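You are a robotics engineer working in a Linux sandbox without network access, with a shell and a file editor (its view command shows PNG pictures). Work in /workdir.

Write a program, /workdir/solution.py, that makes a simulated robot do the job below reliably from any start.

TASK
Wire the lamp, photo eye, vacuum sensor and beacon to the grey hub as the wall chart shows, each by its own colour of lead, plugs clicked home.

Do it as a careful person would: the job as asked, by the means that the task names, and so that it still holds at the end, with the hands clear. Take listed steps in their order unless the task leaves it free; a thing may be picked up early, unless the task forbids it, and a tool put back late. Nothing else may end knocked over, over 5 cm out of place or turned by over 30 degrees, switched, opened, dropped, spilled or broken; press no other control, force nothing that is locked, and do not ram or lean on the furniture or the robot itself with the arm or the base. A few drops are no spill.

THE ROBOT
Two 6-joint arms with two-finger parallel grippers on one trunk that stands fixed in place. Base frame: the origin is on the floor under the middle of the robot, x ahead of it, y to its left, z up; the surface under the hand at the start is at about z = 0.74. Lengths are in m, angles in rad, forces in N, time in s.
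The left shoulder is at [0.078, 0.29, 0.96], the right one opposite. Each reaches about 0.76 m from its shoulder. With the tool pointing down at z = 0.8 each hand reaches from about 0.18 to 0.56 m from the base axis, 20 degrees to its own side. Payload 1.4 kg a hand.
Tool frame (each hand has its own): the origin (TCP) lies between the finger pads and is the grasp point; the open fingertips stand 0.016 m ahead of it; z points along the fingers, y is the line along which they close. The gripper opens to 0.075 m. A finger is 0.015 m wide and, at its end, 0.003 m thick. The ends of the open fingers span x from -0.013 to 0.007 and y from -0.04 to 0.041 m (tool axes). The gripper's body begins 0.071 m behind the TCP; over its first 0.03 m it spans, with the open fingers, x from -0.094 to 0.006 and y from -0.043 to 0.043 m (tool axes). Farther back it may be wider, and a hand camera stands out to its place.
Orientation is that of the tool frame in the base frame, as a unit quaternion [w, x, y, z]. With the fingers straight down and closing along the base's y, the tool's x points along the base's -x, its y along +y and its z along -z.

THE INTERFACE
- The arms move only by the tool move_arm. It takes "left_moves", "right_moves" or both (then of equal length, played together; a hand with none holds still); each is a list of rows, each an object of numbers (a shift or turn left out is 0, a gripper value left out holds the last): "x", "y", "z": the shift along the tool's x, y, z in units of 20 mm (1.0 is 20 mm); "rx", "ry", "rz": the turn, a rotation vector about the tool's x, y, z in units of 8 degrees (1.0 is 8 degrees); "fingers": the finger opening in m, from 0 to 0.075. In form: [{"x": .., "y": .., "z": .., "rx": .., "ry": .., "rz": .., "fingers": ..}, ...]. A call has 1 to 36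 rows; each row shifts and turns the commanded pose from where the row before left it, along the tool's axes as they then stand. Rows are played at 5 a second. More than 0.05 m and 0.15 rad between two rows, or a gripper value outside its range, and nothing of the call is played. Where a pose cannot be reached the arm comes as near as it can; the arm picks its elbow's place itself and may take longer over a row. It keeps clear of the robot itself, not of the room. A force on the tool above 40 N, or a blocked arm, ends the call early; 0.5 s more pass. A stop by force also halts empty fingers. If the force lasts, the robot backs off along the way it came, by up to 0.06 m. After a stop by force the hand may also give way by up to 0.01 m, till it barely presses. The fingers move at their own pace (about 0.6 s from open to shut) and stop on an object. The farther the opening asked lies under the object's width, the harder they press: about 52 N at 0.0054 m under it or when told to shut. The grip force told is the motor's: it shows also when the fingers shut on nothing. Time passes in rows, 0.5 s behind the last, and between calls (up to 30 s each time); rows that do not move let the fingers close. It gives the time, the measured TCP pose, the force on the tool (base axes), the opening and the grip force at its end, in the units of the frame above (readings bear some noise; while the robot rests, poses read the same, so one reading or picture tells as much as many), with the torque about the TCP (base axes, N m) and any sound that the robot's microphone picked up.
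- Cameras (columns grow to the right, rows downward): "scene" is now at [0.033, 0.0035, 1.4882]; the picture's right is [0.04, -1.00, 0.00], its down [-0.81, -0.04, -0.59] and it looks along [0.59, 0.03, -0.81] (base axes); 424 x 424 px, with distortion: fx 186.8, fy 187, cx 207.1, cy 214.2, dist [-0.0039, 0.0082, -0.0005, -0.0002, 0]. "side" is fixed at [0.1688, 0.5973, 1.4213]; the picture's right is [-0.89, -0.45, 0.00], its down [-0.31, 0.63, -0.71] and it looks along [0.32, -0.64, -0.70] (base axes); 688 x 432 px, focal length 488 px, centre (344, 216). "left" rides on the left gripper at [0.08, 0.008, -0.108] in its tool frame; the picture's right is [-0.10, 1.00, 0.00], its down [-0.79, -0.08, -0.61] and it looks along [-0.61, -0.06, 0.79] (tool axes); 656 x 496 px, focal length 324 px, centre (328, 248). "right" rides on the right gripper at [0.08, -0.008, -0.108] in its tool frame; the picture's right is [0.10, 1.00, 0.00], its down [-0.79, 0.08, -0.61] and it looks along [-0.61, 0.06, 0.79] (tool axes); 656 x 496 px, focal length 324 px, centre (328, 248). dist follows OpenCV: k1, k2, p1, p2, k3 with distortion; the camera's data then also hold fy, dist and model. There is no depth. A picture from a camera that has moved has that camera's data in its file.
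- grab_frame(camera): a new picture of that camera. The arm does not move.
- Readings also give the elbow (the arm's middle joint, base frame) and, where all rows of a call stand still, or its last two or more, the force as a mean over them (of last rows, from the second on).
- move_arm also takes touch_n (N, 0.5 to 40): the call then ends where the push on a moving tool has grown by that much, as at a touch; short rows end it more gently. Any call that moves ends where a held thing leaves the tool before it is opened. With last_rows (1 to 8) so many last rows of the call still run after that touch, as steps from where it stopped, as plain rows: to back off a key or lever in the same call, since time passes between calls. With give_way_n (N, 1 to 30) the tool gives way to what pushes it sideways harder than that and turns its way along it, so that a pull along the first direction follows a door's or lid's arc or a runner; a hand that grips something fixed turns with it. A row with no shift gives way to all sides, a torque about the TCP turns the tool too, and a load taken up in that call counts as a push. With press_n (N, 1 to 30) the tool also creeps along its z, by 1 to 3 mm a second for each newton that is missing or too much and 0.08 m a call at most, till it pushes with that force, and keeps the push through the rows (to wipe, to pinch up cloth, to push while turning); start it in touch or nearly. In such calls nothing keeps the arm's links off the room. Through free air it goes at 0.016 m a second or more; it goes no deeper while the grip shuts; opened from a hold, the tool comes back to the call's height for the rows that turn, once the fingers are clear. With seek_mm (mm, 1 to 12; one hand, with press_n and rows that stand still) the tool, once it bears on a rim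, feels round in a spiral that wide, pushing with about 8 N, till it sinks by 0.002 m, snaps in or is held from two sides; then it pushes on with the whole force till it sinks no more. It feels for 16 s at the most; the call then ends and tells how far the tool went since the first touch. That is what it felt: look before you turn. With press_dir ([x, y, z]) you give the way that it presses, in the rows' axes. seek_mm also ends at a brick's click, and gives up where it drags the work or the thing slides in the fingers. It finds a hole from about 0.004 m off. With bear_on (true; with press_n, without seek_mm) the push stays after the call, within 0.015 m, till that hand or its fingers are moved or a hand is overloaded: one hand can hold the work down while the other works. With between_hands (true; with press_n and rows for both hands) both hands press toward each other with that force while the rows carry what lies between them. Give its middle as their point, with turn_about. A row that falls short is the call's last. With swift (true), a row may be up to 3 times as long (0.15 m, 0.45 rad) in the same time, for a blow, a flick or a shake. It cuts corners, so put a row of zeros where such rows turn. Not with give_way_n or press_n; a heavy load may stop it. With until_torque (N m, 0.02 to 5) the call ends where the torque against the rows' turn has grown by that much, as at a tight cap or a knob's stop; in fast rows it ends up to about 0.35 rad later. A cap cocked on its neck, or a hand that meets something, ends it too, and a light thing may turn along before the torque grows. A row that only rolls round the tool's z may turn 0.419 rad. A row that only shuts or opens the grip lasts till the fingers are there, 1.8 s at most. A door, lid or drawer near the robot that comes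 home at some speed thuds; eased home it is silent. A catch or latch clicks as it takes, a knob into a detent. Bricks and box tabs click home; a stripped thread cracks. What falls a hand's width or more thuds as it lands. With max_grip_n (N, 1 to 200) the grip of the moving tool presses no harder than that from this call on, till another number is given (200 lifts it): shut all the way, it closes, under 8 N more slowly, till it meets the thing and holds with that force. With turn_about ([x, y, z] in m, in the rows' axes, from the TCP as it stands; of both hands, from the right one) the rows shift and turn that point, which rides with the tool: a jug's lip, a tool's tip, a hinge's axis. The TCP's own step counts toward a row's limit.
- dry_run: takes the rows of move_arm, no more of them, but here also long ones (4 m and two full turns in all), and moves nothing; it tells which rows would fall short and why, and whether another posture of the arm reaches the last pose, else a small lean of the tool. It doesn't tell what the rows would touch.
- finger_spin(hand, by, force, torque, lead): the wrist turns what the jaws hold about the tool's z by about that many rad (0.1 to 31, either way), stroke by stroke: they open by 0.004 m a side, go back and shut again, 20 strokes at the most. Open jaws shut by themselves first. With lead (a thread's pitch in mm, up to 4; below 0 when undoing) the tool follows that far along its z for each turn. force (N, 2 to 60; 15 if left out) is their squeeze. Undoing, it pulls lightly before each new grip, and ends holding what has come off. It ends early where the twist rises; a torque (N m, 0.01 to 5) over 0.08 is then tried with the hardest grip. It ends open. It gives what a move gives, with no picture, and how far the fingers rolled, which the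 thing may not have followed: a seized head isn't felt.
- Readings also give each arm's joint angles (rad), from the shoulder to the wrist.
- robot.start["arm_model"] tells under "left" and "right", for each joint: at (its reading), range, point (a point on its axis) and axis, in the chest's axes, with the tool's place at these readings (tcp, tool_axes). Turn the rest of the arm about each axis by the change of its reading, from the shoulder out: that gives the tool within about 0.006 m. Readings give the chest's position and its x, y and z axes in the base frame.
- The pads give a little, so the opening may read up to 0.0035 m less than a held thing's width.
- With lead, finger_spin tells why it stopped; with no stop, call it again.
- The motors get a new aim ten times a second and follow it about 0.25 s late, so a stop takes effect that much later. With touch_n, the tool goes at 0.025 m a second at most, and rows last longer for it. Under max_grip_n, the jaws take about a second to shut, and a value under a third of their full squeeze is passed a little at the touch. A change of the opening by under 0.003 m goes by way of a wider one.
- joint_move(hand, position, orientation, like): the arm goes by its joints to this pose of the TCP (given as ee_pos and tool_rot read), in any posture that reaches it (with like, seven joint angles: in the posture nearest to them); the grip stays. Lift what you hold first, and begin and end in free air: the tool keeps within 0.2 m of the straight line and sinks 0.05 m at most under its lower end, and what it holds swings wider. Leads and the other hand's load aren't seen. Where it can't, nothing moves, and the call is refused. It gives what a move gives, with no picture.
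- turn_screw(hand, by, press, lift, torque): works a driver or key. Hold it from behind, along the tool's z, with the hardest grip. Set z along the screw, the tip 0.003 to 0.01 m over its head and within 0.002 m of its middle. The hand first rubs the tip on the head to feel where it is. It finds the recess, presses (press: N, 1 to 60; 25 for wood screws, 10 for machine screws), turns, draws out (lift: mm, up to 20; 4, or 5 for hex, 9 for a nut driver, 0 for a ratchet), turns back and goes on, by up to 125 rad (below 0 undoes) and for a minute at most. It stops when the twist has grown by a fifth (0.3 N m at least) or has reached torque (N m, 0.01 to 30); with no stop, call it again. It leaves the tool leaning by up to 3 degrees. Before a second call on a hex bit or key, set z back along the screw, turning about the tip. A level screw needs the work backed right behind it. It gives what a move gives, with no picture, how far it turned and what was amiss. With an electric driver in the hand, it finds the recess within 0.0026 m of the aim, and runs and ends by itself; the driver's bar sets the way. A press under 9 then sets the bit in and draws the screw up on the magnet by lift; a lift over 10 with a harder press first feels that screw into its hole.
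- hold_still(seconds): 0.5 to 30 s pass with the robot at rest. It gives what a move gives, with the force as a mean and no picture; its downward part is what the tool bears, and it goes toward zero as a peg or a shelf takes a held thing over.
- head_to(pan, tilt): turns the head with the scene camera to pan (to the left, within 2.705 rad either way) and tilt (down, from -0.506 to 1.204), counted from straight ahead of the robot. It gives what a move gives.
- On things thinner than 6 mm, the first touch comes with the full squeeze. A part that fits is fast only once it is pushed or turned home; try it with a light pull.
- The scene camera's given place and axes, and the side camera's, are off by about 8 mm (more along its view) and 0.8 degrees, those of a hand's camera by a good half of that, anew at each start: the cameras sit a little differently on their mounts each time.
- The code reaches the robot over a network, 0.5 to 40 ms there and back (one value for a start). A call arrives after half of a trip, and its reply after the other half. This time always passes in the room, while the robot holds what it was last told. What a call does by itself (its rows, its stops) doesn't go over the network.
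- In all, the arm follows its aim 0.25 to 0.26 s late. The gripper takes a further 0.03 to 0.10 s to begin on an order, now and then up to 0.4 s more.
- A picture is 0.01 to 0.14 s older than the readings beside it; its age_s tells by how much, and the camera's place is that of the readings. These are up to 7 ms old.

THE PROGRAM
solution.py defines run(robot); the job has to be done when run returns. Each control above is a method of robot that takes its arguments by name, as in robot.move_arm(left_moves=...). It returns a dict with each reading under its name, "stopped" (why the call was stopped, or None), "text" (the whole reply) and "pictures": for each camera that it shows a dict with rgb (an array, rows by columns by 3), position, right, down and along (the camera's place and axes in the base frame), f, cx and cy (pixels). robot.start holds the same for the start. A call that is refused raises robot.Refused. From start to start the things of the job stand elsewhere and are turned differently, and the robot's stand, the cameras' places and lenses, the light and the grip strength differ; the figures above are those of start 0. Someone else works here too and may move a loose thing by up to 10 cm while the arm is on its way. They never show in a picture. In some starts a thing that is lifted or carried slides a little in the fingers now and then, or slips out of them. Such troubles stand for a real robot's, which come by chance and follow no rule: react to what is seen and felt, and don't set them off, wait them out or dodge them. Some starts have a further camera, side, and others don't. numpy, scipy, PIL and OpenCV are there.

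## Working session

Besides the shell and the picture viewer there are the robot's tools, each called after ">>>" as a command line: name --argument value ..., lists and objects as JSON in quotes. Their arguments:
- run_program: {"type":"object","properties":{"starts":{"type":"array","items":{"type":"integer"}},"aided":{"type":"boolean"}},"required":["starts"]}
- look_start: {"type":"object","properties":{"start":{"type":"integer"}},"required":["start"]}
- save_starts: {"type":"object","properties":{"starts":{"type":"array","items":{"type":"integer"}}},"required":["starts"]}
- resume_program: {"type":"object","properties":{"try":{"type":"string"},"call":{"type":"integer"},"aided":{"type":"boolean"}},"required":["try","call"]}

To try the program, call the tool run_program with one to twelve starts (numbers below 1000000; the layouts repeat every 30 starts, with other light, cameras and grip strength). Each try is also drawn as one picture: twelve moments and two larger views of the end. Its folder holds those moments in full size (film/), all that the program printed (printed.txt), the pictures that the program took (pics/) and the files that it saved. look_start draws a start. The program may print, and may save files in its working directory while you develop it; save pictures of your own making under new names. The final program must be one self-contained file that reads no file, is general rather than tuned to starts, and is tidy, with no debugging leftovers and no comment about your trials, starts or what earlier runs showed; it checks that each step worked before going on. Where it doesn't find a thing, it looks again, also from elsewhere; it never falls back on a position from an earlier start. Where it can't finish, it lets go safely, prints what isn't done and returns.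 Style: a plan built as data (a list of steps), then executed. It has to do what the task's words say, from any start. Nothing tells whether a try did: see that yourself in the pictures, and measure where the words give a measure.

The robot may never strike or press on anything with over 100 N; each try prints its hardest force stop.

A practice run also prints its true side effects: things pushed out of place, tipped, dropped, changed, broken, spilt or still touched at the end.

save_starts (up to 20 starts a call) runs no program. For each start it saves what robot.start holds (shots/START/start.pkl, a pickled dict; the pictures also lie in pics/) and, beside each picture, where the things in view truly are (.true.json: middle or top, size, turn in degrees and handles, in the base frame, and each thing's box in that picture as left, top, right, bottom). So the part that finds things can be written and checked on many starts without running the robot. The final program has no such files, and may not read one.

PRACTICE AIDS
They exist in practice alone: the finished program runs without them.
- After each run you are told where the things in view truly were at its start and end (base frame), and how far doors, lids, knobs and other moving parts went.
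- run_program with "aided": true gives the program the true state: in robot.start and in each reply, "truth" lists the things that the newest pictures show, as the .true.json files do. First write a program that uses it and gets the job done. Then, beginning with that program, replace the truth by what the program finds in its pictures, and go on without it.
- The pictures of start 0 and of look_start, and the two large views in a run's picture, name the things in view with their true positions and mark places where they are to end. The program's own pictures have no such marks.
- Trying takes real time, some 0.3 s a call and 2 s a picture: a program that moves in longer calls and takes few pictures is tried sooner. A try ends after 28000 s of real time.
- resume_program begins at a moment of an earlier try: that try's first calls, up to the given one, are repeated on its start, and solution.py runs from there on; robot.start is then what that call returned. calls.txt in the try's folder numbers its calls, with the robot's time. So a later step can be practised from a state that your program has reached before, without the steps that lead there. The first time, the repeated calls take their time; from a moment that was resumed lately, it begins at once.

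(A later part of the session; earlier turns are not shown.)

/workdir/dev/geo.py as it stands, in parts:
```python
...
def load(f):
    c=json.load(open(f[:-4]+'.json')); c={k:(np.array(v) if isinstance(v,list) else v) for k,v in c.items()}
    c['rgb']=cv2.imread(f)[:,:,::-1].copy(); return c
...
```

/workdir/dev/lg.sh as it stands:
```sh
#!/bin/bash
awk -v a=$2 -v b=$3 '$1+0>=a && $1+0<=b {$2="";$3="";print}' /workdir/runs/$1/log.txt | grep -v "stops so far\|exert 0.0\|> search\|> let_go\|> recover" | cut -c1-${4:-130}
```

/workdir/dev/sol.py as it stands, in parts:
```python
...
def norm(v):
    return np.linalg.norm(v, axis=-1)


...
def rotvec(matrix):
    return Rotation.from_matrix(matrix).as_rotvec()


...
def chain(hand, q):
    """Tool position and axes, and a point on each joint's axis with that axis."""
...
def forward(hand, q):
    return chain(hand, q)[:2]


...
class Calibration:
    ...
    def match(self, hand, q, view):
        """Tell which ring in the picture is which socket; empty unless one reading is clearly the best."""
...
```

View /tmp/m.png

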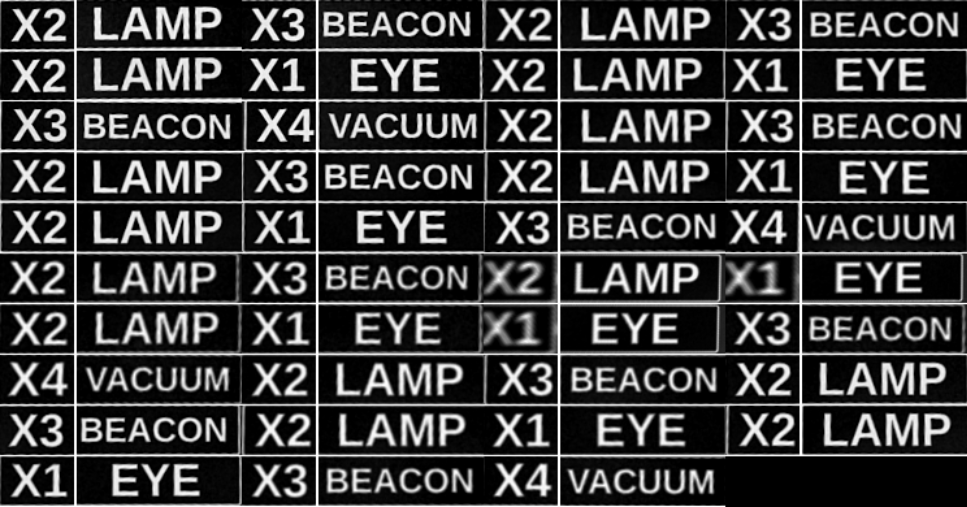

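```bash
cd /workdir && cat > dev/w1.py <<'E'
import numpy as np,sol
np.set_printoptions(precision=3,suppress=True,linewidth=160)
for run in ['013_start0','013_start10','013_start13','013_start1']:
  D=np.loadtxt(f'/workdir/runs/{run}/wrench.txt')
  for hand,side in sol.SIDE.items():
    d=D[D[:,1]==side]; q=d[:,[2,3,5,6,7,8]]; aim=d[:,9:15]; F=d[:,15:18]; T=d[:,18:21]
    p,R,pts,ax=sol.chain(hand,q)
    tau=sol.dot(np.cross(ax,p[:,None]-pts),F[:,None])+sol.dot(ax,T[:,None])
    est=sol.forward(hand,q-tau/sol.STIFFNESS); A=sol.forward(hand,aim)
    e=(est[0]-A[0])*1000; n=sol.norm(e); r=sol.norm(sol.rotvec(est[1]@np.swapaxes(A[1],1,2)))
    print(run,hand,'med',np.median(e,0),'pct',np.percentile(n,[50,90,99]),'rot',np.percentile(r,[50,90,99]),'n>15',(n>15).sum(),d[n>15,0][:14].astype(int))
E
cd dev; python3 w1.py
```

```text
013_start0 left med [ 0.828 -0.906  0.984] pct [ 6.966 18.052 30.174] rot [0.027 0.07  0.12 ] n>15 53 [ 78  85  86  87  90 123 144 238 239 240 241 256 265 272]
013_start0 right med [0.96  0.043 0.652] pct [ 7.068 20.307 30.315] rot [0.027 0.075 0.112] n>15 47 [ 22  73 109 118 154 163 164 172 180 193 198 204 206 209]
013_start10 left med [ 2.208 -0.958  1.353] pct [ 8.971 25.85  37.969] rot [0.031 0.094 0.141] n>15 87 [ 33  40  54  78  86  96  97 175 178 179 180 181 182 187]
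013_start10 right med [2.296 1.151 2.948] pct [10.353 21.879 31.599] rot [0.034 0.078 0.112] n>15 74 [  7  14  16  22  61  67  88  92  93  94  95  99 104 110]
013_start13 left med [-0.329 -1.237  1.06 ] pct [ 7.03  18.906 31.336] rot [0.025 0.07  0.115] n>15 46 [ 56 126 131 205 207 210 211 213 214 215 216 217 219 228]
013_start13 right med [ 0.407 -0.456 -0.293] pct [ 6.744 13.179 28.672] rot [0.03  0.055 0.104] n>15 62 [ 20  88  89  93 110 124 245 264 285 290 299 317 322 324]
013_start1 left med [-1.13   0.249  1.21 ] pct [ 5.165 10.087 18.885] rot [0.022 0.041 0.071] n>15 28 [ 182  211  217  221  225  238  885  903  911  936 1103 1107 1140 1149]
013_start1 right med [0.331 1.99  3.527] pct [ 8.795 41.544 62.175] rot [0.049 0.117 0.181] n>15 266 [166 298 363 450 455 461 463 469 472 482 483 492 494 507]
```

```bash
cd /workdir && cat > dev/w1.py <<'E'
import numpy as np,sol,cv2
np.set_printoptions(precision=3,suppress=True,linewidth=160)
im=np.full((8*120,1000,3),255,np.uint8); k=0
for run in ['013_start0','013_start10','013_start13','013_start1']:
  D=np.loadtxt(f'/workdir/runs/{run}/wrench.txt')
  for hand,side in sol.SIDE.items():
    d=D[(D[:,1]==side)&(D[:,0]<1000)]; q=d[:,[2,3,5,6,7,8]]; aim=d[:,9:15]; F=d[:,15:18]; T=d[:,18:21]
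    p,R,pts,ax=sol.chain(hand,q)
    tau=sol.dot(np.cross(ax,p[:,None]-pts),F[:,None])+sol.dot(ax,T[:,None])
    A=sol.forward(hand,aim); lag=(p-A[0])*1000
    ok=d[:,0]<630
    print(run,hand,'lag pct',np.percentile(sol.norm(lag[ok]),[50,90]),'slope',np.array([np.polyfit((aim-q)[ok,j],-tau[ok,j],1)[0] for j in range(6)]),'res',np.array([np.std(tau[ok,j]+sol.STIFFNESS[j]*(aim-q)[ok,j]) for j in range(6)]))
    y0=k*120+80; cv2.line(im,(0,y0),(1000,y0),(200,200,200)); cv2.line(im,(0,y0-30),(1000,y0-30),(220,220,220)); k+=1
    for n,l,f in zip(d[:,0],lag,F):
        cv2.circle(im,(int(n),int(y0-1.5*l[2])),1,(255,0,0),-1); cv2.circle(im,(int(n),int(y0-1.5*np.hypot(*l[:2]))),1,(0,160,0),-1); cv2.circle(im,(int(n),int(y0-3*f[2])),1,(0,0,255),-1)
cv2.imwrite('/tmp/m.png',im)
E
cd dev; python3 w1.py
```

```text
013_start0 left lag pct [ 6.795 19.066] slope [39.873 54.296 55.269  6.315  9.543  4.845] res [0.36  0.957 0.672 0.603 0.194 0.087]
013_start0 right lag pct [ 5.592 11.981] slope [17.498 47.342 40.481  3.382  3.324  3.486] res [0.389 0.984 0.871 0.561 0.191 0.089]
013_start10 left lag pct [ 6.773 11.958] slope [14.99  29.042 23.759 -4.969  4.295  4.495] res [0.482 1.308 1.291 0.722 0.176 0.104]
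013_start10 right lag pct [ 6.422 16.513] slope [40.232 55.438 29.501  4.91  10.747  2.023] res [0.418 1.182 1.306 0.615 0.239 0.102]
013_start13 left lag pct [ 6.181 11.498] slope [17.476 28.917 13.434  4.01   5.514  3.273] res [0.399 1.149 1.58  0.542 0.173 0.079]
013_start13 right lag pct [ 6.495 18.001] slope [43.96  49.443 44.198 -1.237  8.443  7.989] res [0.445 1.019 0.833 0.535 0.323 0.085]
013_start1 left lag pct [4.945 9.892] slope [21.817 40.613 47.776  7.844  9.209  1.819] res [0.346 0.799 0.561 0.396 0.195 0.073]
013_start1 right lag pct [ 5.439 30.425] slope [26.87  60.056 51.96   9.202 11.215  1.224] res [0.424 0.971 0.767 0.42  0.374 0.085]
```

View /tmp/m.png

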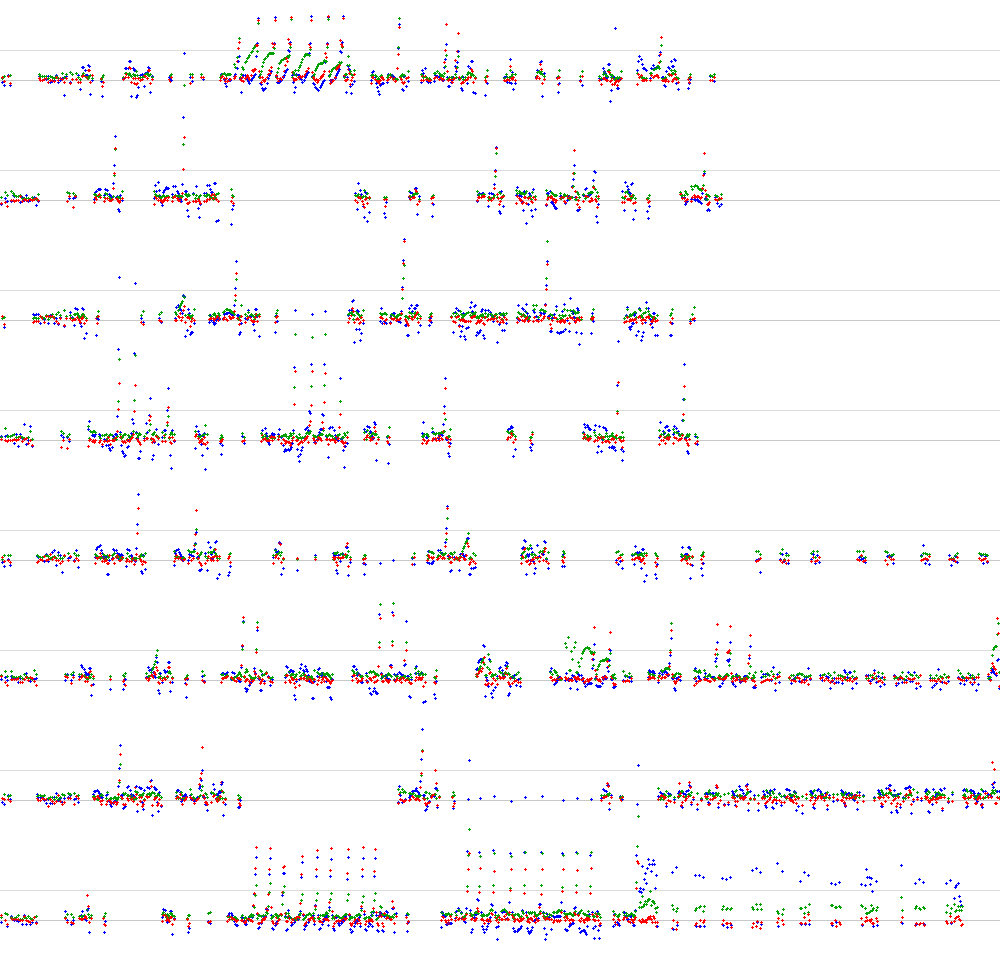

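```bash
cd /workdir && cat > solution.py <<'E'
def run(robot):
    def show(r): print(r['stopped'],[l for l in r['text'].split('\n') if not l.startswith(('left','chest','head','right_t','right_w','right_g','right_j','right_el','right joints'))])
    r=robot.move_arm(right_moves=[{'z':1.0}]*6+[{'x':0}]*2); show(r)
    print(robot.dry_run(right_moves=[{'x':0.35}]*30)['text'])
    r=robot.move_arm(right_moves=[{'x':0.35}]*30+[{'x':0}]*2); show(r)
    r=robot.move_arm(right_moves=[{'x':0.1}]+[{'x':0}]*2); show(r)
    r=robot.move_arm(right_moves=[{'x':0.35}]*2+[{'x':0}]*2); show(r)
    r=robot.move_arm(right_moves=[{'x':-1.0}]*3+[{'x':0}]*2); show(r)
E
```

```text
(no output)
```

>>> run_program --starts '[0]' --aided true

```text
start 0: the program ran to its end; ended at 10 s after 6 calls; force stops 0; side effects: none; picture: runs/016_start0/film.png
truly, at the start (base frame, m): yellow lead middle [0.437, -0.152, 0.742]; yellow plug middle [0.427, -0.017, 0.747], turned -3.0 degrees; yellow plug middle [0.386, -0.027, 0.747], turned -89.0 degrees; red lead middle [0.425, 0.261, 0.742]; red plug middle [0.44, 0.127, 0.747], turned 157.0 degrees; red plug middle [0.399, 0.129, 0.747], turned 15.0 degrees; green lead middle [0.567, 0.21, 0.742]; green plug middle [0.526, 0.081, 0.747], turned 146.0 degrees; green plug middle [0.488, 0.1, 0.747], turned -4.0 degrees; blue lead middle [0.552, -0.124, 0.742]; blue plug middle [0.518, 0.007, 0.747], turned 11.0 degrees; blue plug middle [0.479, -0.01, 0.747], turned -145.0 degrees
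truly, at the end (base frame, m): yellow lead middle [0.437, -0.152, 0.742]; yellow plug middle [0.427, -0.017, 0.747], turned -3.0 degrees; yellow plug middle [0.386, -0.027, 0.747], turned -89.0 degrees; red lead middle [0.425, 0.261, 0.742]; red plug middle [0.44, 0.127, 0.747], turned 157.0 degrees; red plug middle [0.399, 0.129, 0.747], turned 15.0 degrees; green lead middle [0.567, 0.21, 0.742]; green plug middle [0.526, 0.081, 0.747], turned 146.0 degrees; green plug middle [0.488, 0.1, 0.747], turned -4.0 degrees; blue lead middle [0.552, -0.124, 0.742]; blue plug middle [0.518, 0.007, 0.747], turned 11.0 degrees; blue plug middle [0.479, -0.01, 0.747], turned -145.0 degrees
None ['time: 2.2', 'right_ee_pos: [0.3008, -0.1455, 0.8509]', 'right_force: [-0.7, 0.3, -0.2]', 'right_mean force: [0.43, -0.24, 0.78]']
right hand would fall short: row 19, 20, 21, 22, 23, 24, 25, 26, 27, 28, 29, 30 (row 19: the arm would meet the robot's body; short by 0.005 m and 0.0 rad; no clear posture reaches the last pose from here)
None ['time: 6.6', 'right_ee_pos: [0.1722, -0.1458, 0.846]', 'right_force: [2.3, -0.2, -0.5]', "right hand out of reach, approached as far as the arm can: row 19 (row 19: the arm would meet the robot's body; short by 0.005 m and 0.0 rad)"]
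None ['time: 7.7', 'right_ee_pos: [0.1722, -0.1458, 0.846]', 'right_force: [1.3, 0.3, 0.3]', 'right_mean force: [1.4, 0.93, -0.04]']
None ['time: 8.5', 'right_ee_pos: [0.1721, -0.1458, 0.846]', 'right_force: [0.6, 0.1, 0.5]', "right hand out of reach, approached as far as the arm can: row 1 (row 1: the arm would meet the robot's body; short by 0.007 m and 0.0 rad)"]
None ['time: 10.0', 'right_ee_pos: [0.2282, -0.1461, 0.8465]', 'right_force: [-1.8, -1.2, -0.5]', 'right_mean force: [-1.65, -0.91, 0.03]']
```

```bash
cd /workdir && python3 - <<'E'
import cv2,numpy as np,glob
ims=[]
for r in ['0','1','10','13']:
    im=cv2.imread(f'runs/013_start{r}/film.png'); f=sorted(glob.glob(f'runs/013_start{r}/film/*'))[-1]; a=cv2.imread(f); print(f,a.shape,im.shape)
    ims.append(im[-400:])
cv2.imwrite('/tmp/m.png',np.vstack(ims))
E
tail -5 runs/013_start1/printed.txt; python3 dev/sm.py 013_start1 | cut -c1-420
```

```text
runs/013_start0/film/11_1048s.png (400, 640, 3) (1000, 1280, 3)
runs/013_start1/film/11_4269s.png (400, 640, 3) (1000, 1280, 3)
runs/013_start10/film/11_1009s.png (400, 640, 3) (1000, 1280, 3)
runs/013_start13/film/11_2248s.png (400, 640, 3) (1000, 1280, 3)
013_start1 
  75 red: Pr125 H SlX2.* Pl-70/s-6.0 DOWN Pl-70/s3.0 DOWN Pr-90 H Sllam.* 
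  206 yellow: Pl125 H SrX3... !285:[plug does not click home in X3] SrX3... !332:[plug does not click home in X3] SrX3... !376:[plug does not click home in X3] DOWN Pr-90 H SlX3.* Pl-120 H Sreye... !495:[plug does not click home in eye] Sreye... !543:[plug does not click home in eye] Sreye... !592:[plug does not click home in eye] DOWN Pl-105 H Sreye. !639:[right hand is held back] Sreye !643:[right hand is held back
  773 green: P !775:[right hand is held back] P !780:[right hand is held back] Pl-120/s14.5 H !799:[right hand is held back] H !803:[right hand is held back] H !807:[right hand is held back] DOWN Pl-105 H !830:[right hand is held back] H !834:[right hand is held back] H !838:[right hand is held back] DOWN Pl-120/s14.5 H !860:[right hand is held back] H !868:[right hand is held back] H !875:[right hand is held back] D
  1088 blue: Pl125 H !1112:[right hand is held back] H !1123:[right hand is held back] H !1134:[right hand is held back] DOWN Pl-105 H !1162:[right camera does not make out offered plug] H !1171:[right camera does not make out offered plug] H !1180:[right camera does not make out offered plug] DOWN Pl-120 H !1205:[right hand is held back] H !1209:[right hand is held back] H !1213:[right hand is held back] DOWN Pl-120
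  1413 green: Pl90/s-6.0 DOWN Pl-120/s14.5 H !1445:[right hand is held back] H !1449:[right hand is held back] H !1453:[right hand is held back] DOWN P !1462:[right hand is held back] P !1467:[right hand is held back] Pl90/s-6.0 DOWN Pl125 <1498 stopped in row 1 (left hand): the force on the too> !1498:[stopped in row 1 (left hand): force on tool ] Pl125/s14.5 H !1521:[right hand is held back] H !1525:[right hand is 
  1737 yellow: Pl-120 H !1751:[right hand is held back] H !1755:[right hand is held back] H !1759:[right hand is held back] DOWN Pl-120/s14.5 H !1778:[right hand is held back] H !1782:[right hand is held back] H !1786:[right hand is held back] DOWN Pl-120 H !1809:[right hand is held back] H !1813:[right hand is held back] H !1817:[right hand is held back] DOWN Pl-120/s14.5 H !1836:[right hand is held back] H !1840:[r
  2007 blue: Pl-105 H !2021:[right hand is held back] H !2025:[right hand is held back] H !2029:[right hand is held back] DOWN Pl-120 H !2048:[right hand is held back] H !2052:[right hand is held back] H !2056:[right hand is held back] DOWN P !2066:[right hand is held back] Pl125/s14.5 H !2086:[right hand is held back] H !2090:[right hand is held back] H !2094:[right hand is held back] DOWN Pl-120 H !2113:[right hand
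  2296 yellow: Pl-105 H Sreye.* 
  2339 blue: Pl-120 H SrX4.* Pr-90/s-6.0 DOWN Pl-120 H Srvac.* 
  2451 green: Pl-90 H Srbea.*. I 
  END 2520 calls 4269s real 11042s missing [] 
```

View /tmp/m.png

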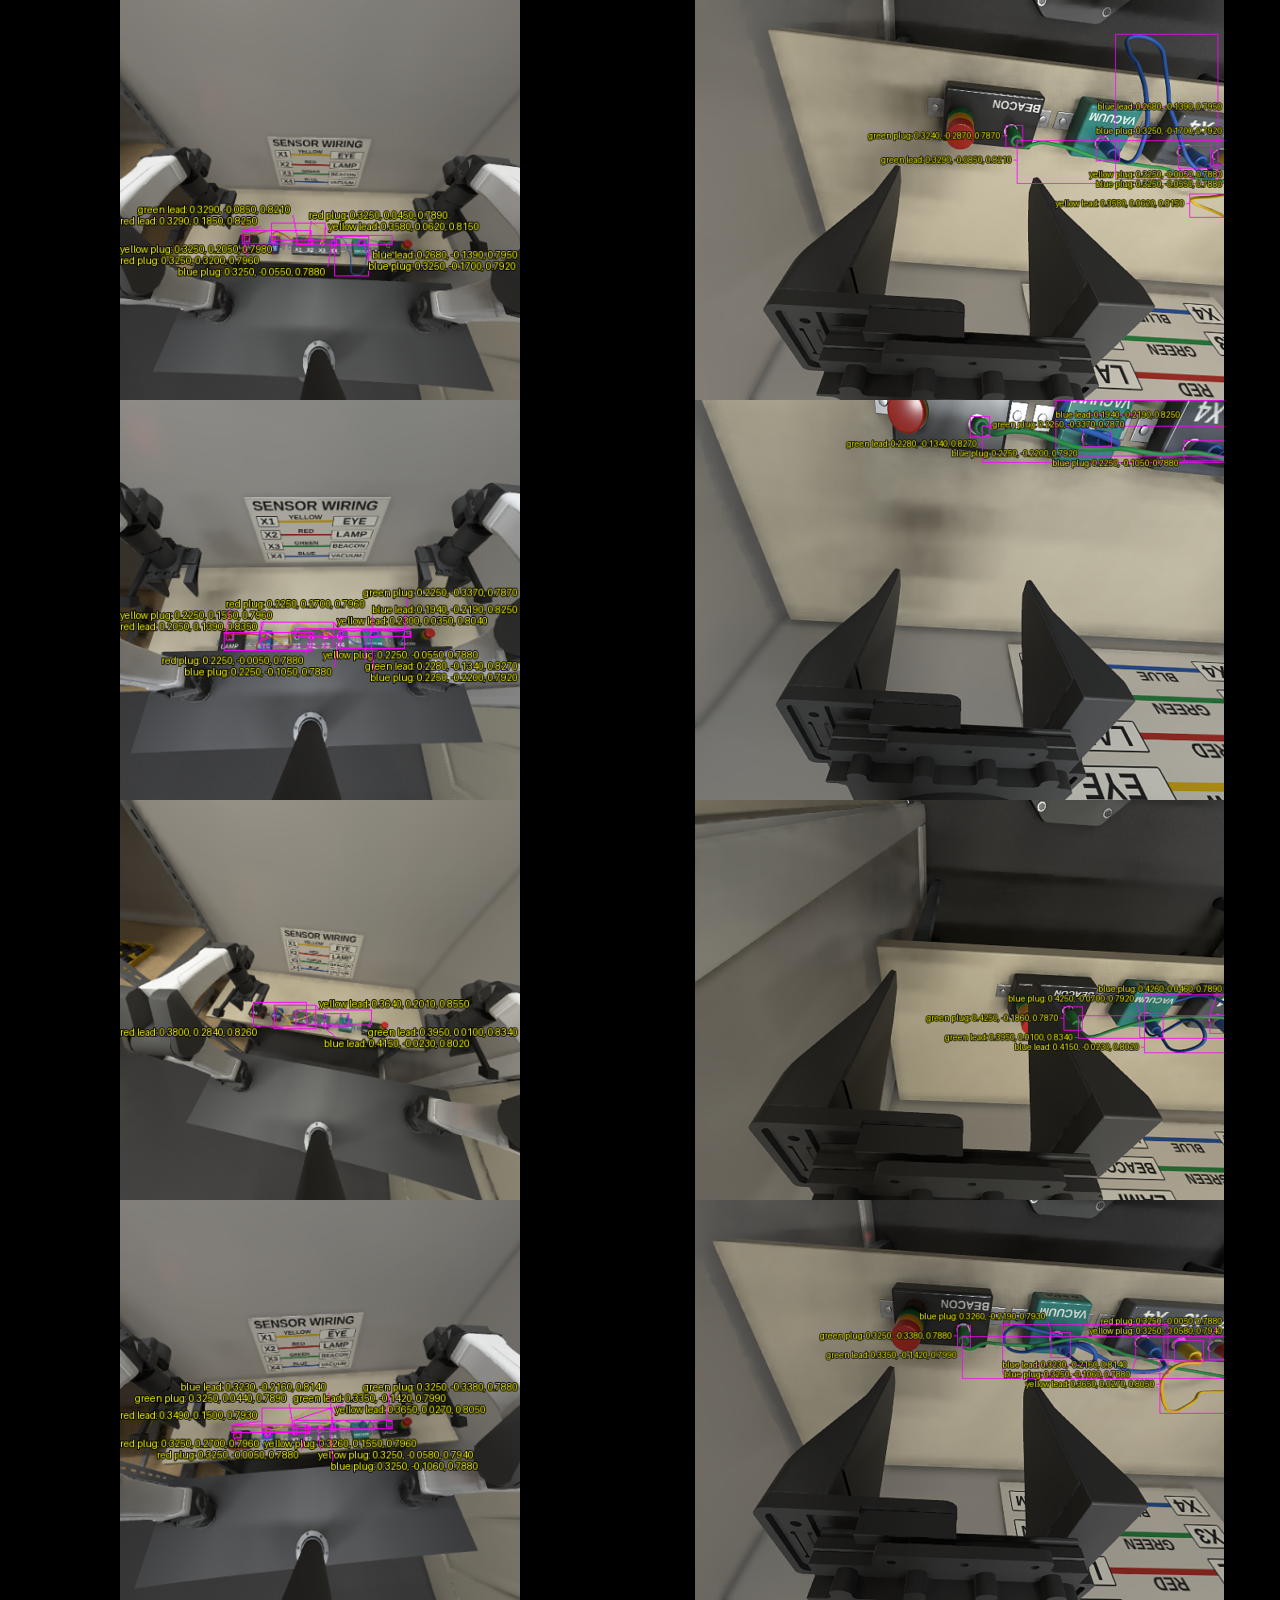

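```bash
cd /workdir && python3 - <<'E'
import glob,json,numpy as np
rows=[]
for d in sorted(glob.glob('shots/*'),key=lambda d:int(d.split('/')[1])):
    P={}
    for f in glob.glob(d+'/pics/*.true.json'):
        j=json.load(open(f)); j=j if isinstance(j,list) else j.get('things',j)
        for t in j:
            if 'plug' in t['name']: P[(t['name'],tuple(np.round(t['centre'],3)))]=t
    C=np.array([k[1] for k in P]); 
    if len(C): rows.append((C[:,0].mean()-0.133,C[:,1].mean(),d.split('/')[1],len(C),' '.join('%s%.0f'%(c[0],100*np.mean([k[1][1] for k in P if k[0].startswith(c)] or [np.nan])) for c in ('red','yellow','green','blue'))))
for r in sorted(rows): print('%.3f %.2f start %s n %d %s'%r)
E
```

```text
0.203 0.05 start 29 n 8 r12 y-9 g12 b3
0.214 0.04 start 17 n 8 r17 y-6 g5 b-2
0.226 0.08 start 11 n 8 r7 y-2 g19 b9
0.228 0.01 start 1 n 8 r8 y-11 g11 b-4
0.262 0.05 start 21 n 8 r8 y1 g16 b-7
0.263 0.01 start 5 n 8 r7 y-12 g11 b-4
0.270 0.10 start 3 n 8 r19 y5 g13 b3
0.275 0.07 start 7 n 8 r15 y-4 g17 b-0
0.278 -0.09 start 26 n 8 r-2 y-12 g-3 b-18
0.281 0.04 start 12 n 8 r13 y2 g8 b-7
0.282 0.13 start 6 n 8 r21 y2 g23 b5
0.295 0.04 start 15 n 8 r16 y-5 g9 b-5
0.305 -0.01 start 4 n 8 r11 y-16 g2 b-2
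0.315 0.02 start 20 n 8 r0 y-9 g11 b6
0.324 -0.06 start 13 n 8 r-4 y-16 g7 b-10
0.325 0.05 start 0 n 8 r13 y-2 g9 b-0
0.326 0.02 start 18 n 8 r10 y-5 g8 b-8
0.330 0.06 start 23 n 8 r13 y4 g11 b-3
0.330 -0.06 start 8 n 8 r4 y-15 g-2 b-10
0.332 -0.01 start 16 n 8 r-1 y-10 g15 b-9
0.333 -0.03 start 9 n 8 r11 y-16 g5 b-13
0.339 0.11 start 27 n 8 r21 y5 g16 b2
0.370 0.09 start 25 n 8 r14 y1 g16 b4
0.373 0.05 start 14 n 8 r8 y-6 g18 b1
0.374 0.02 start 22 n 8 r8 y-9 g12 b-5
0.375 -0.02 start 19 n 8 r9 y-9 g-1 b-8
0.385 0.07 start 2 n 8 r10 y-3 g17 b4
0.387 0.10 start 24 n 8 r12 y2 g19 b7
0.418 -0.01 start 28 n 8 r-1 y-14 g13 b-2
0.433 0.12 start 10 n 8 r18 y-2 g25 b8
```

```bash
cd /workdir && dev/lg.sh 013_start1 206 285 110 | grep -v "exert -11"; echo; dev/lg.sh 013_start1 420 495 110 | grep -v "exert -11"; echo;  dev/lg.sh 013_start10 250 341 110 | grep -v "exert -11"
```

```text
206   > connect yellow X3 eye
206   > pick yellow {'X3': 0, 'eye': 0.8}
209   seen yybb [ 0.315 -0.114 0.746] yaw 83 err [21. -2. -1.] tilt 89/90 [ 0.274 -0.109 0.747] yaw 83 err [-2
212   fit share 0.96 moved [-0.2 -1.8 -1.7] err [21. -4. -3.] tilt 90/90
212   grasp left cost 1.7 s 17.5 open 27 a 125 roll 0 [ 0.315 -0.116 0.744]
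215   fit share 0.79 moved [ 1.1 0.2 -0.4] err [-20. 1. -3.] tilt 90/90
222   grip left w 12.8 F [-1.5 2.6 3. ] at [ 0.318 -0.09 0.754] z [-0.1 -0.57 -0.82]
224   fit share 0.06 moved [ 0.2 -0. -0.8] err [-17. 2. 2.] tilt 90/105
224   held left a 124.5 s 26.3 off 1.2 w 12.8
224   > pass_over left [ 0.774 0.274 1.857 0.409 1.046 -0.63 ] -0.002 -0.262 [-1. 0. 0.]
226   fit share 0.00 moved [0. 0. 0.] err [-16. 2. -2.] tilt 104/117 SLID
226   held left a 124.5 s 26.3 off 1.2 w 12.8
230   fit share 0.49 moved [-5. 0.5 -8.9] err [-20. 2. -2.] tilt 80/117
237   grip right w 12.8 F [ 1.3 -0.1 -0. ] at [ 0.321 -0.09 0.909] z [-0.03 0.91 -0.42]
240   > seat right X3 .
243   fit share 0.50 moved [-0.4 0.6 0.5] err [-21. 2. 2.] tilt 0/37
243   held right a -15.2 s -1.7 off 2.1 w 12.8
247   fit share 0.44 moved [-0.4 0.7 0.6] err [-22. 4. 2.] tilt 1/38
247   held right a -15.2 s -1.7 off 2.1 w 12.8
255   exert -20.0 F [ 1. 0.2 17.3] pin [ 1.1 -1.5 2.1] tilt 0.2
256   exert -27.0 F [ 1.4 1. 24.1] pin [ 0.3 -1.9 1. ] tilt 0.4
260   fit share 0.50 moved [-0.3 0.6 0.6] err [-22. 4. 2.] tilt 1/38
260   held right a -15.2 s -1.7 off 2.1 w 12.8
269   exert -20.0 F [ 0.3 0.2 16.9] pin [2.4 0.4 1.4] tilt 0.9
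270   exert -27.0 F [ 0.8 1. 23.7] pin [0.9 0.1 0.1] tilt 0.6
274   fit share 0.38 moved [-0.4 0.5 1. ] err [-22. 3. 2.] tilt 1/40
274   held right a -15.2 s -1.7 off 2.1 w 12.8
283   exert -20.0 F [ 0.6 0. 17.4] pin [0.6 3. 0.8] tilt 0.3
284   exert -27.0 F [-0.2 2.3 17.8] pin [ -9.5 0.2 -10.5] tilt 2.3

422   TEXT ['heard: snap']
422   exert -20.0 F [ 1.4 -1. 16.3] pin [-2. 0.6 -2.9] tilt 0.3
426   > pick yellow {'eye': 0.8}
428   seen
430   seen ygbb [0.267 0.065 0.746] yaw 78 err [-21. 2. -1.] tilt 90/90
430   grasp left cost 1.9 s 17.5 open 27 a -120 roll 0 [0.267 0.065 0.746]
433   fit share 1.00 moved [-0.6 -1.6 -0.9] err [-22. 0. -2.] tilt 91/90
436   grip left w 13.0 F [-0.9 2.6 5.4] at [0.267 0.085 0.755] z [-0.12 -0.51 -0.85]
438   fit share 0.97 moved [ 0.4 -1.8 0.2] err [-18. 2. -2.] tilt 92/93
438   held left a -121.8 s 21.8 off 0.0 w 13.0
438   > pass_over left [0.163 0.122 2.252 0.556 0.823 1.502] -0.002 -0.489 [-0.966 0.259 0. ]
440   fit share 1.00 moved [ 0.3 -1.8 0.7] err [-16. 2. -4.] tilt 80/81
440   held left a -121.6 s 21.8 off -0.0 w 13.0
444   fit share 0.86 moved [-3.9 2. 3.1] err [-19. 3. -1.] tilt 80/81
451   grip right w 13.0 F [0.1 0.4 0.1] at [0.319 0.075 0.932] z [ 0.17 0.77 -0.61]
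454   > seat right eye .
457   fit share 1.00 moved [ 0.5 -0.2 1.3] err [-17. 3. -1.] tilt 1/1
457   held right a -26.3 s 0.5 off 0.1 w 13.0
460   fit share 0.89 moved [ 0.5 -0.2 2.5] err [-16. 3. -1.] tilt 11/2 SLID
460   held right a -37.8 s 0.1 off 2.1 w 13.0
468   exert -20.0 F [ 2. -0.4 17. ] pin [-2. 0.9 2.2] tilt 5.4
469   exert -27.0 F [ 3.6 -0.8 22.2] pin [-3.2 -0.4 -0.1] tilt 10.9
473   fit share 0.86 moved [-0.1 0. 2.5] err [-17. 3. 2.] tilt 0/9
473   held right a -37.6 s 2.5 off 1.9 w 13.0
480   exert -20.0 F [ 2.3 -0.8 17.2] pin [-0.9 -0.3 4. ] tilt 6.5
485   fit share 0.95 moved [-0.2 -0. 2.4] err [-17. 2. 2.] tilt 0/9
485   held right a -37.4 s 2.4 off 1.9 w 13.0
494   exert -20.0 F [ 2.3 -0.2 16.3] pin [-2.5 5. 4.3] tilt 6.2

256   grip left w 12.9 F [0.2 0. 1.8] at [0.486 0.019 0.76 ] z [ 0.04 -0.14 -0.99]
258   fit share 0.69 moved [-0.2 0.4 -1. ] err [10. 24. -4.] tilt 90/90
258   held left a 98.2 s 17.4 off 7.3 w 12.9
258   > pass_over left [ 0.358 0.972 0.743 1.053 0.798 -1.059] -0.002 0.524 [-0.966 0.166 0.198]
260   fit share 0.69 moved [-0.2 -0.3 -0.8] err [11. 26. -1.] tilt 51/52
260   held left a 98.3 s 17.5 off 7.1 w 12.9
264   fit share 0.82 moved [-4.6 -5.9 -2.7] err [ 6. 21. -5.] tilt 51/52
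274   grip right w 12.9 F [-0.9 -0.5 0.7] at [ 0.536 -0.021 0.908] z [ 0.12 0.98 -0.16]
277   > seat right X3 .
280   fit share 0.43 moved [ 2.4 1. -0.1] err [-3. 20. 1.] tilt 0/2
280   held right a 29.8 s -2.3 off -0.6 w 12.9
282   fit share 0.82 moved [ 2.7 1.6 -0.4] err [-3. 20. 1.] tilt 0/1
282   held right a 29.9 s -2.7 off 2.6 w 12.9
287   fit share 0.87 moved [ 3.5 1.9 -0.9] err [-2. 20. 1.] tilt 0/1
287   held right a 29.7 s -3.2 off 3.3 w 12.9
295   exert -20.0 F [-4.8 -4.2 22.8] pin [3.3 2.2 7. ] tilt 1.4
303   fit share 0.77 moved [ 2.8 1.6 -0.4] err [-2. 19. 1.] tilt 0/1
303   held right a 29.9 s -2.7 off 2.6 w 12.9
312   exert -20.0 F [-4.7 -3.8 23. ] pin [ 1.1 -1.5 7.2] tilt 1.4
316   fit share 0.82 moved [ 2.8 1.5 -0.4] err [-1. 18. 1.] tilt 0/1
316   held right a 29.7 s -2.7 off 2.6 w 12.9
325   exert -20.0 F [-4.3 -4. 22. ] pin [ 2.9 -1.1 7.4] tilt 1.9
328   > seat right X3 .
331   fit share 0.74 moved [ 3.7 -0.7 -0.8] err [-2. 21. 1.] tilt 1/2
331   held right a 30.1 s -3.2 off 3.2 w 12.9
333   fit share 0.77 moved [ 3. -0.6 -0.3] err [-3. 20. 1.] tilt 0/1
333   held right a 30.1 s -2.7 off 2.5 w 12.9
340   TEXT ['heard: snap']
```

```bash
cd /workdir && cat > dev/st.py <<'E'
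import sys,glob,re
# per handover+seat summary
for d in sorted(sum((glob.glob('/workdir/runs/'+a) for a in sys.argv[1:]),[])):
    rows=[];cur=None;mode=None
    for l in open(d+'/log.txt'):
        m=re.match(r'\s*(\d+)\s+(\d+)\s+(\d+)\s+(.*)',l)
        if not m:
            if cur is not None and 'trying' in l: cur.append('!')
            continue
        n,ts,tr,r=m.groups(); w=r.split()
        if w[0]=='>' and w[1] in('pick','pass_over','seat','put_down'):
            mode=w[1]
            if mode=='pick': cur=[n]; rows.append(cur)
            elif cur: cur.append({'pass_over':'| H','seat':'| S'+w[2][0]+w[3][:3],'put_down':'| D'}[mode])
        elif cur is None: continue
        elif w[0]=='fit' and mode!='pick': cur.append(w[2][1:] if w[2][0]=='0' else '1') ; cur[-1]+='S' if 'SLID' in r else ''
        elif w[0]=='held':
            t='(%.0f %.0f %.0f)'%(float(w[3]),float(w[5]),float(w[7]))
            last=[x for x in cur if x[0]=='(']
            if not last or max(abs(float(a)-float(b)) for a,b in zip(t[1:-1].split(),last[-1][1:-1].split()))>1.5: cur.append(t)
        elif w[0]=='exert' and w[1].startswith('-11'): cur.append('v')
        elif 'snap' in r: cur.append('*')
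    for r in rows:
        if any(x.startswith('| S') for x in r): print(d.split('_start')[-1],' '.join(r)[:170])
E
python3 dev/st.py '013*'
```

```text
0 77 (98 20 0) | H .81 1 | SrX3 1 (0 -1 -1) 1 v *
0 141 (-103 22 -1) | H 1 1 | Sreye 1 (30 -1 -1) 1 v *
0 199 (111 21 2) | H .44 .77 | SlX2 .20 (15 -2 1) ! | SlX2 .72S (21 -7 -2) .75 v .68 v .64 v ! | SlX2 .76 .68 v .71 v .64 v ! | D
0 351 (112 18 3) | H .56S (107 16 3) .97 | SlX2 1 (15 -2 -0) 1 v *
0 403 (-102 16 0) | H 1 .82 | Sllam 1 (-2 -4 1) 1 v 1 v *
0 462 (99 20 -2) | H .69 .91 | SrX4 1 (1 -1 -2) 1 v *
0 532 (-105 20 -3) | H 1 .74 | Srvac .65 (-2 -2 2) .76 v *
0 618 (111 22 2) | H .56 .70 | SlX1 .35 (0 -1 1) .38 v *
0 665 (-88 20 -1) | H 1 .91 | Srbea .94 (-0 -1 -0) .94 v *
1 75 (126 22 2) | H .69 .83 | SlX2 .69 (-14 -2 0) .56 v *
1 158 (-86 19 -2) | H .97 .83 | Sllam .75 (-16 -2 -1) .44 v *
1 206 (124 26 1) | H .00S .49 | SrX3 .50 (-15 -2 2) .44 v .50 v .38 v ! | SrX3 .19 .19 v .25 v .25S v ! | SrX3 .19 .19 v .19 v .25 v ! | D
1 383 (-91 18 -2) | H 1 .74 | SlX3 .69 (-16 -4 -0) .44 v *
1 426 (-122 22 0) | H 1 .86 | Sreye 1 (-26 0 0) .89S (-38 0 2) v .86 (-38 2 2) v .95 v ! | Sreye .95 .95 v .90 v .89 v ! | Sreye .95 .90 .86 1 v .94 v .90 v ! | D
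1 599 (-103 21 -1) | H .90 .94 | Sreye .75 (-14 -1 1) .69 v ! | Sreye ! | Sreye ! | D ! | D ! | D !
1 1563 (58 -9 0) | SlX1 .69 1 .75 1 v .89 v *
1 2296 (-95 23 -1) | H .97 .79 | Sreye .62 (-14 -1 0) .69 v *
1 2339 (-120 22 1) | H .90 .45 | SrX4 .81S (-15 -2 -0) .81 v *
1 2408 (-125 21 2) | H .91 .61 | Srvac .95 (-31 -1 -0) .95 v *
1 2451 (-89 19 -5) | H 1 .58 | Srbea .95S (-36 9 4) .94S (-30 7 2) v .94 * v
10 71 (-89 19 -5) | H 1 .97 | SrX2 .90 (-38 -2 -0) .85 (-39 -0 -0) .95 (-38 -2 -0) .90 v .95 v *
10 191 (-104 18 -3) | H 1 .86 | Sllam 1 (-1 -2 -1) 1 v *
10 240 (98 17 7) | H .69 .82 | SrX3 .43 (30 -2 -1) .82 (30 -3 3) .87 v .77 v .82 v ! | SrX3 .74 .77 * v
10 360 (-84 20 -4) | H 1 .97 | Sleye 1 (-0 -2 -0) 1 v *
10 408 (-105 17 0) | H 1 1 | Srbea .83 (-2 -5 0) .83 v *
10 503 (-87 17 -2) | H .91 1 | SlX1 .72 (15 -3 4) .74 .50 .44 v *
10 564 (100 19 1) | H .62 .92 | SrX4 .78S (-8 -13 3) ! | SrX4 1S (11 -4 4) ! | SrX4 1 1 v *
10 642 (-90 17 -1) | H 1 .51 | Srvac 1 (-0 -1 2) 1 v *
13 75 (98 19 0) | H .69S (96 18 -1) 1 ! | H .81 1 | SlX2 1 (-0 -3 -0) .81 v *
13 159 (99 18 2) | H .31S 1 | Sllam 1 (0 -1 -1) 1 v *
13 200 (110 23 2) | H .69 1 | SrX3 .95 (15 -1 1) 1 v 1 v *
13 337 (100 19 -0) | H .81 .92 | Sreye 1 (15 -1 4) 1 v 1 v 1 * v
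13 410 (-106 17 2) | H .94 .71 | SlX1 .84 (1 -4 -1) .84 v *
13 534 (-91 16 -4) | H .64 .86 | Srbea .76 (-2 -4 -0) ! | Srbea .68 ! | Srbea .74 (-0 -4 0) .71 v .74 v *
13 628 (112 17 3) | H .62 .97 | SrX4 .28 (15 -2 0) .85 v *
13 675 (-104 19 -2) | H 1 .63 | Srvac 1 (-2 -4 1) .53 (1 -2 -1) .31 v .44 v .56S (-13 1 -0) ! | Srvac .88S (-5 0 -2) .62 v *
13 1294 (98 21 2) | H .69 1 | Sleye .89 (1 1 -4) .89 v *
```

```bash
cd /workdir && dev/lg.sh 013_start13 1350 1362 200; dev/lg.sh 013_start1 1490 1499 200; cat > dev/wr.py <<'E'
import sys,numpy as np,sol
np.set_printoptions(precision=3,suppress=True,linewidth=160)
D=np.loadtxt(f'/workdir/runs/{sys.argv[1]}/wrench.txt')
for d in D[(D[:,0]>=int(sys.argv[2]))&(D[:,0]<=int(sys.argv[3]))]:
    h='left' if d[1]<0 else 'right'; p,R=sol.forward(h,d[[2,3,5,6,7,8]]); a=sol.forward(h,d[9:15])[0]
    print(int(d[0]),h[0],p,'z',R[:,2].round(2),'x',R[:,0].round(1),'aim-p',((a-p)*1000).round(),'F',d[15:18].round(),'w %.1f'%(d[21]*1000))
E
cd dev; python3 wr.py 013_start13 1354 1361; python3 wr.py 013_start1 1494 1499; python3 wr.py 013_start10 143 149;  python3 wr.py 013_start10 452 458; python3 wr.py 013_start10 554 559;  python3 wr.py 013_start0 503 509; python3 wr.py 013_start13 456 462
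```

```text
1350   > connect green X1 beacon
1350   > pick green {'beacon': 0.8}
1352   seen
1354   seen
1356   seen
1356   > drag green
1358   seen
1358   grasp right cost 2.4 s 0.0 open 27 a 90 roll 0 [ 0.329 -0.26 0.744]
1362   > pick green {'beacon': 0.8}
1491   fit share 1.00 moved [0.5 1.8 0.3] err [-19. 1. -1.] tilt 90/89
1491   grasp left cost 2.0 s 17.5 open 27 a 125 roll 0 [0.325 0.237 0.746]
1494   fit share 0.83 moved [-1.6 -1. -0.8] err [-20. 0. -2.] tilt 91/89
1355 r [ 0.381 -0.374  0.885] z [ 0.01  0.36 -0.93] x [0.1 0.9 0.4] aim-p [ 5.  1. -1.] F [-2.  1. -0.] w 74.7
1357 r [ 0.366 -0.373  0.911] z [ 0.    0.37 -0.93] x [0.1 0.9 0.4] aim-p [ 3. -1.  7.] F [ 0.  0. -1.] w 74.7
1359 r [ 0.33  -0.263  0.842] z [ 0.01  0.03 -1.  ] x [0.2 1.  0. ] aim-p [-5.  0. -5.] F [ 0. -1.  2.] w 27.4
1360 r [ 0.33  -0.262  0.792] z [ 0.    0.04 -1.  ] x [0.2 1.  0. ] aim-p [ -4.  -0. -10.] F [-0.  0.  2.] w 27.4
1361 r [ 0.325 -0.262  0.812] z [-0.01  0.04 -1.  ] x [0.2 1.  0. ] aim-p [ 3. -1.  4.] F [-0. -0. -1.] w 27.4
1495 l [0.319 0.262 0.775] z [ 0.38 -0.51 -0.77] x [-0.4  0.6 -0.6] aim-p [ 3. -2. -2.] F [-1. -0.  1.] w 26.7
1496 l [0.325 0.261 0.777] z [ 0.38 -0.52 -0.77] x [-0.4  0.6 -0.6] aim-p [ 1. -2. -1.] F [-2.  0.  0.] w 26.7
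1497 l [0.326 0.255 0.764] z [ 0.37 -0.52 -0.77] x [-0.4  0.6 -0.6] aim-p [ 5. -4. -7.] F [-7.  6. 16.] w 26.7
1498 l [0.328 0.254 0.765] z [ 0.38 -0.53 -0.76] x [-0.4  0.6 -0.6] aim-p [ 4. -3. -8.] F [-7.  5. 16.] w 12.8
1499 l [0.328 0.254 0.766] z [ 0.38 -0.53 -0.76] x [-0.4  0.6 -0.6] aim-p [-0. -0. -0.] F [ 0. -0. -0.] w 29.8
143 l [0.299 0.339 0.98 ] z [ 0.04  0.05 -1.  ] x [-1.  0. -0.] aim-p [-6. -1.  2.] F [-1. -1. -2.] w 74.9
144 r [0.431 0.01  0.871] z [ 0.21 -0.05 -0.98] x [ 0.8 -0.6  0.2] aim-p [ 1.  2. -1.] F [-2. -3. -0.] w 74.9
146 r [ 0.477 -0.002  0.847] z [-0.23  0.53 -0.81] x [-0.  -0.8 -0.5] aim-p [ -3.  -2. -11.] F [3. 1. 0.] w 26.6
147 r [ 0.474 -0.006  0.779] z [-0.25  0.53 -0.81] x [-0.  -0.8 -0.5] aim-p [-1.  1. -5.] F [-3. -3.  0.] w 26.6
149 r [ 0.471 -0.006  0.778] z [-0.23  0.53 -0.81] x [-0.1 -0.8 -0.5] aim-p [  2.   6. -16.] F [ 4. -1.  7.] w 27.0
453 l [0.56  0.08  0.877] z [ 0.36  0.15 -0.92] x [0.4 0.9 0.3] aim-p [-4. -3.  9.] F [ 3. -2. -0.] w 74.5
455 l [0.584 0.072 0.853] z [ 0.45  0.3  -0.84] x [0.6 0.6 0.5] aim-p [-2. -1. -5.] F [ 2. -1. -1.] w 26.6
456 l [0.586 0.069 0.797] z [ 0.45  0.3  -0.84] x [0.6 0.6 0.5] aim-p [-4.  1. -8.] F [ 0. -0.  1.] w 26.6
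458 l [0.584 0.071 0.781] z [ 0.44  0.31 -0.84] x [0.6 0.6 0.5] aim-p [-3.  2. -6.] F [-2.  2.  1.] w 26.6
554 l [0.574 0.062 0.888] z [ 0.37  0.13 -0.92] x [0.4 0.9 0.3] aim-p [-2. -1. -4.] F [ 1. -1.  1.] w 74.9
556 l [0.627 0.092 0.854] z [ 0.28 -0.24 -0.93] x [ 0.4  0.9 -0.1] aim-p [-4.  5. -9.] F [-5.  2.  0.] w 27.0
557 l [0.624 0.096 0.779] z [ 0.24 -0.22 -0.95] x [ 0.4  0.9 -0.1] aim-p [-0.  0.  8.] F [ 5. -2. -0.] w 27.0
559 l [0.623 0.096 0.778] z [ 0.24 -0.22 -0.95] x [ 0.4  0.9 -0.1] aim-p [ 3. -1.  9.] F [-3. -0. -1.] w 27.0
503 r [ 0.283 -0.358  0.976] z [-0.   -0.03 -1.  ] x [-1. -0.  0.] aim-p [-1.  3.  5.] F [0. 0. 1.] w 74.9
504 l [0.488 0.041 0.89 ] z [ 0.21  0.09 -0.97] x [0.4 0.9 0.2] aim-p [-1. -0. -1.] F [-3.  2. -0.] w 74.6
506 l [0.525 0.058 0.844] z [-0.02 -0.11 -0.99] x [ 0.5  0.9 -0.1] aim-p [-2.  3. -3.] F [-3.  3. -0.] w 26.6
507 l [0.525 0.06  0.786] z [-0.04 -0.1  -0.99] x [ 0.5  0.9 -0.1] aim-p [-1.  1.  2.] F [ 2. -2.  0.] w 26.6
509 l [0.525 0.06  0.778] z [-0.04 -0.1  -0.99] x [ 0.5  0.9 -0.1] aim-p [-1.  1.  2.] F [ 3. -2.  0.] w 26.6
456 l [ 0.484 -0.049  0.879] z [ 0.3   0.13 -0.95] x [0.8 0.5 0.3] aim-p [-0. -1. -1.] F [ 2. -1.  1.] w 75.0
457 l [ 0.483 -0.05   0.879] z [ 0.3   0.13 -0.95] x [0.8 0.5 0.3] aim-p [ 0. -0. -1.] F [ 1. -2.  0.] w 75.0
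459 l [ 0.362 -0.052  0.832] z [-0.13 -0.02 -0.99] x [-0.  1. -0.] aim-p [ 1. -2.  7.] F [ 3. -4. -0.] w 20.9
460 l [ 0.366 -0.056  0.792] z [-0.11 -0.04 -0.99] x [-0.  1. -0.] aim-p [-2.  2. -3.] F [ 1. -2.  1.] w 20.9
462 l [ 0.363 -0.054  0.779] z [-0.12 -0.04 -0.99] x [-0.  1. -0.] aim-p [-5.  4. -5.] F [ 3. -3.  2.] w 20.7
```

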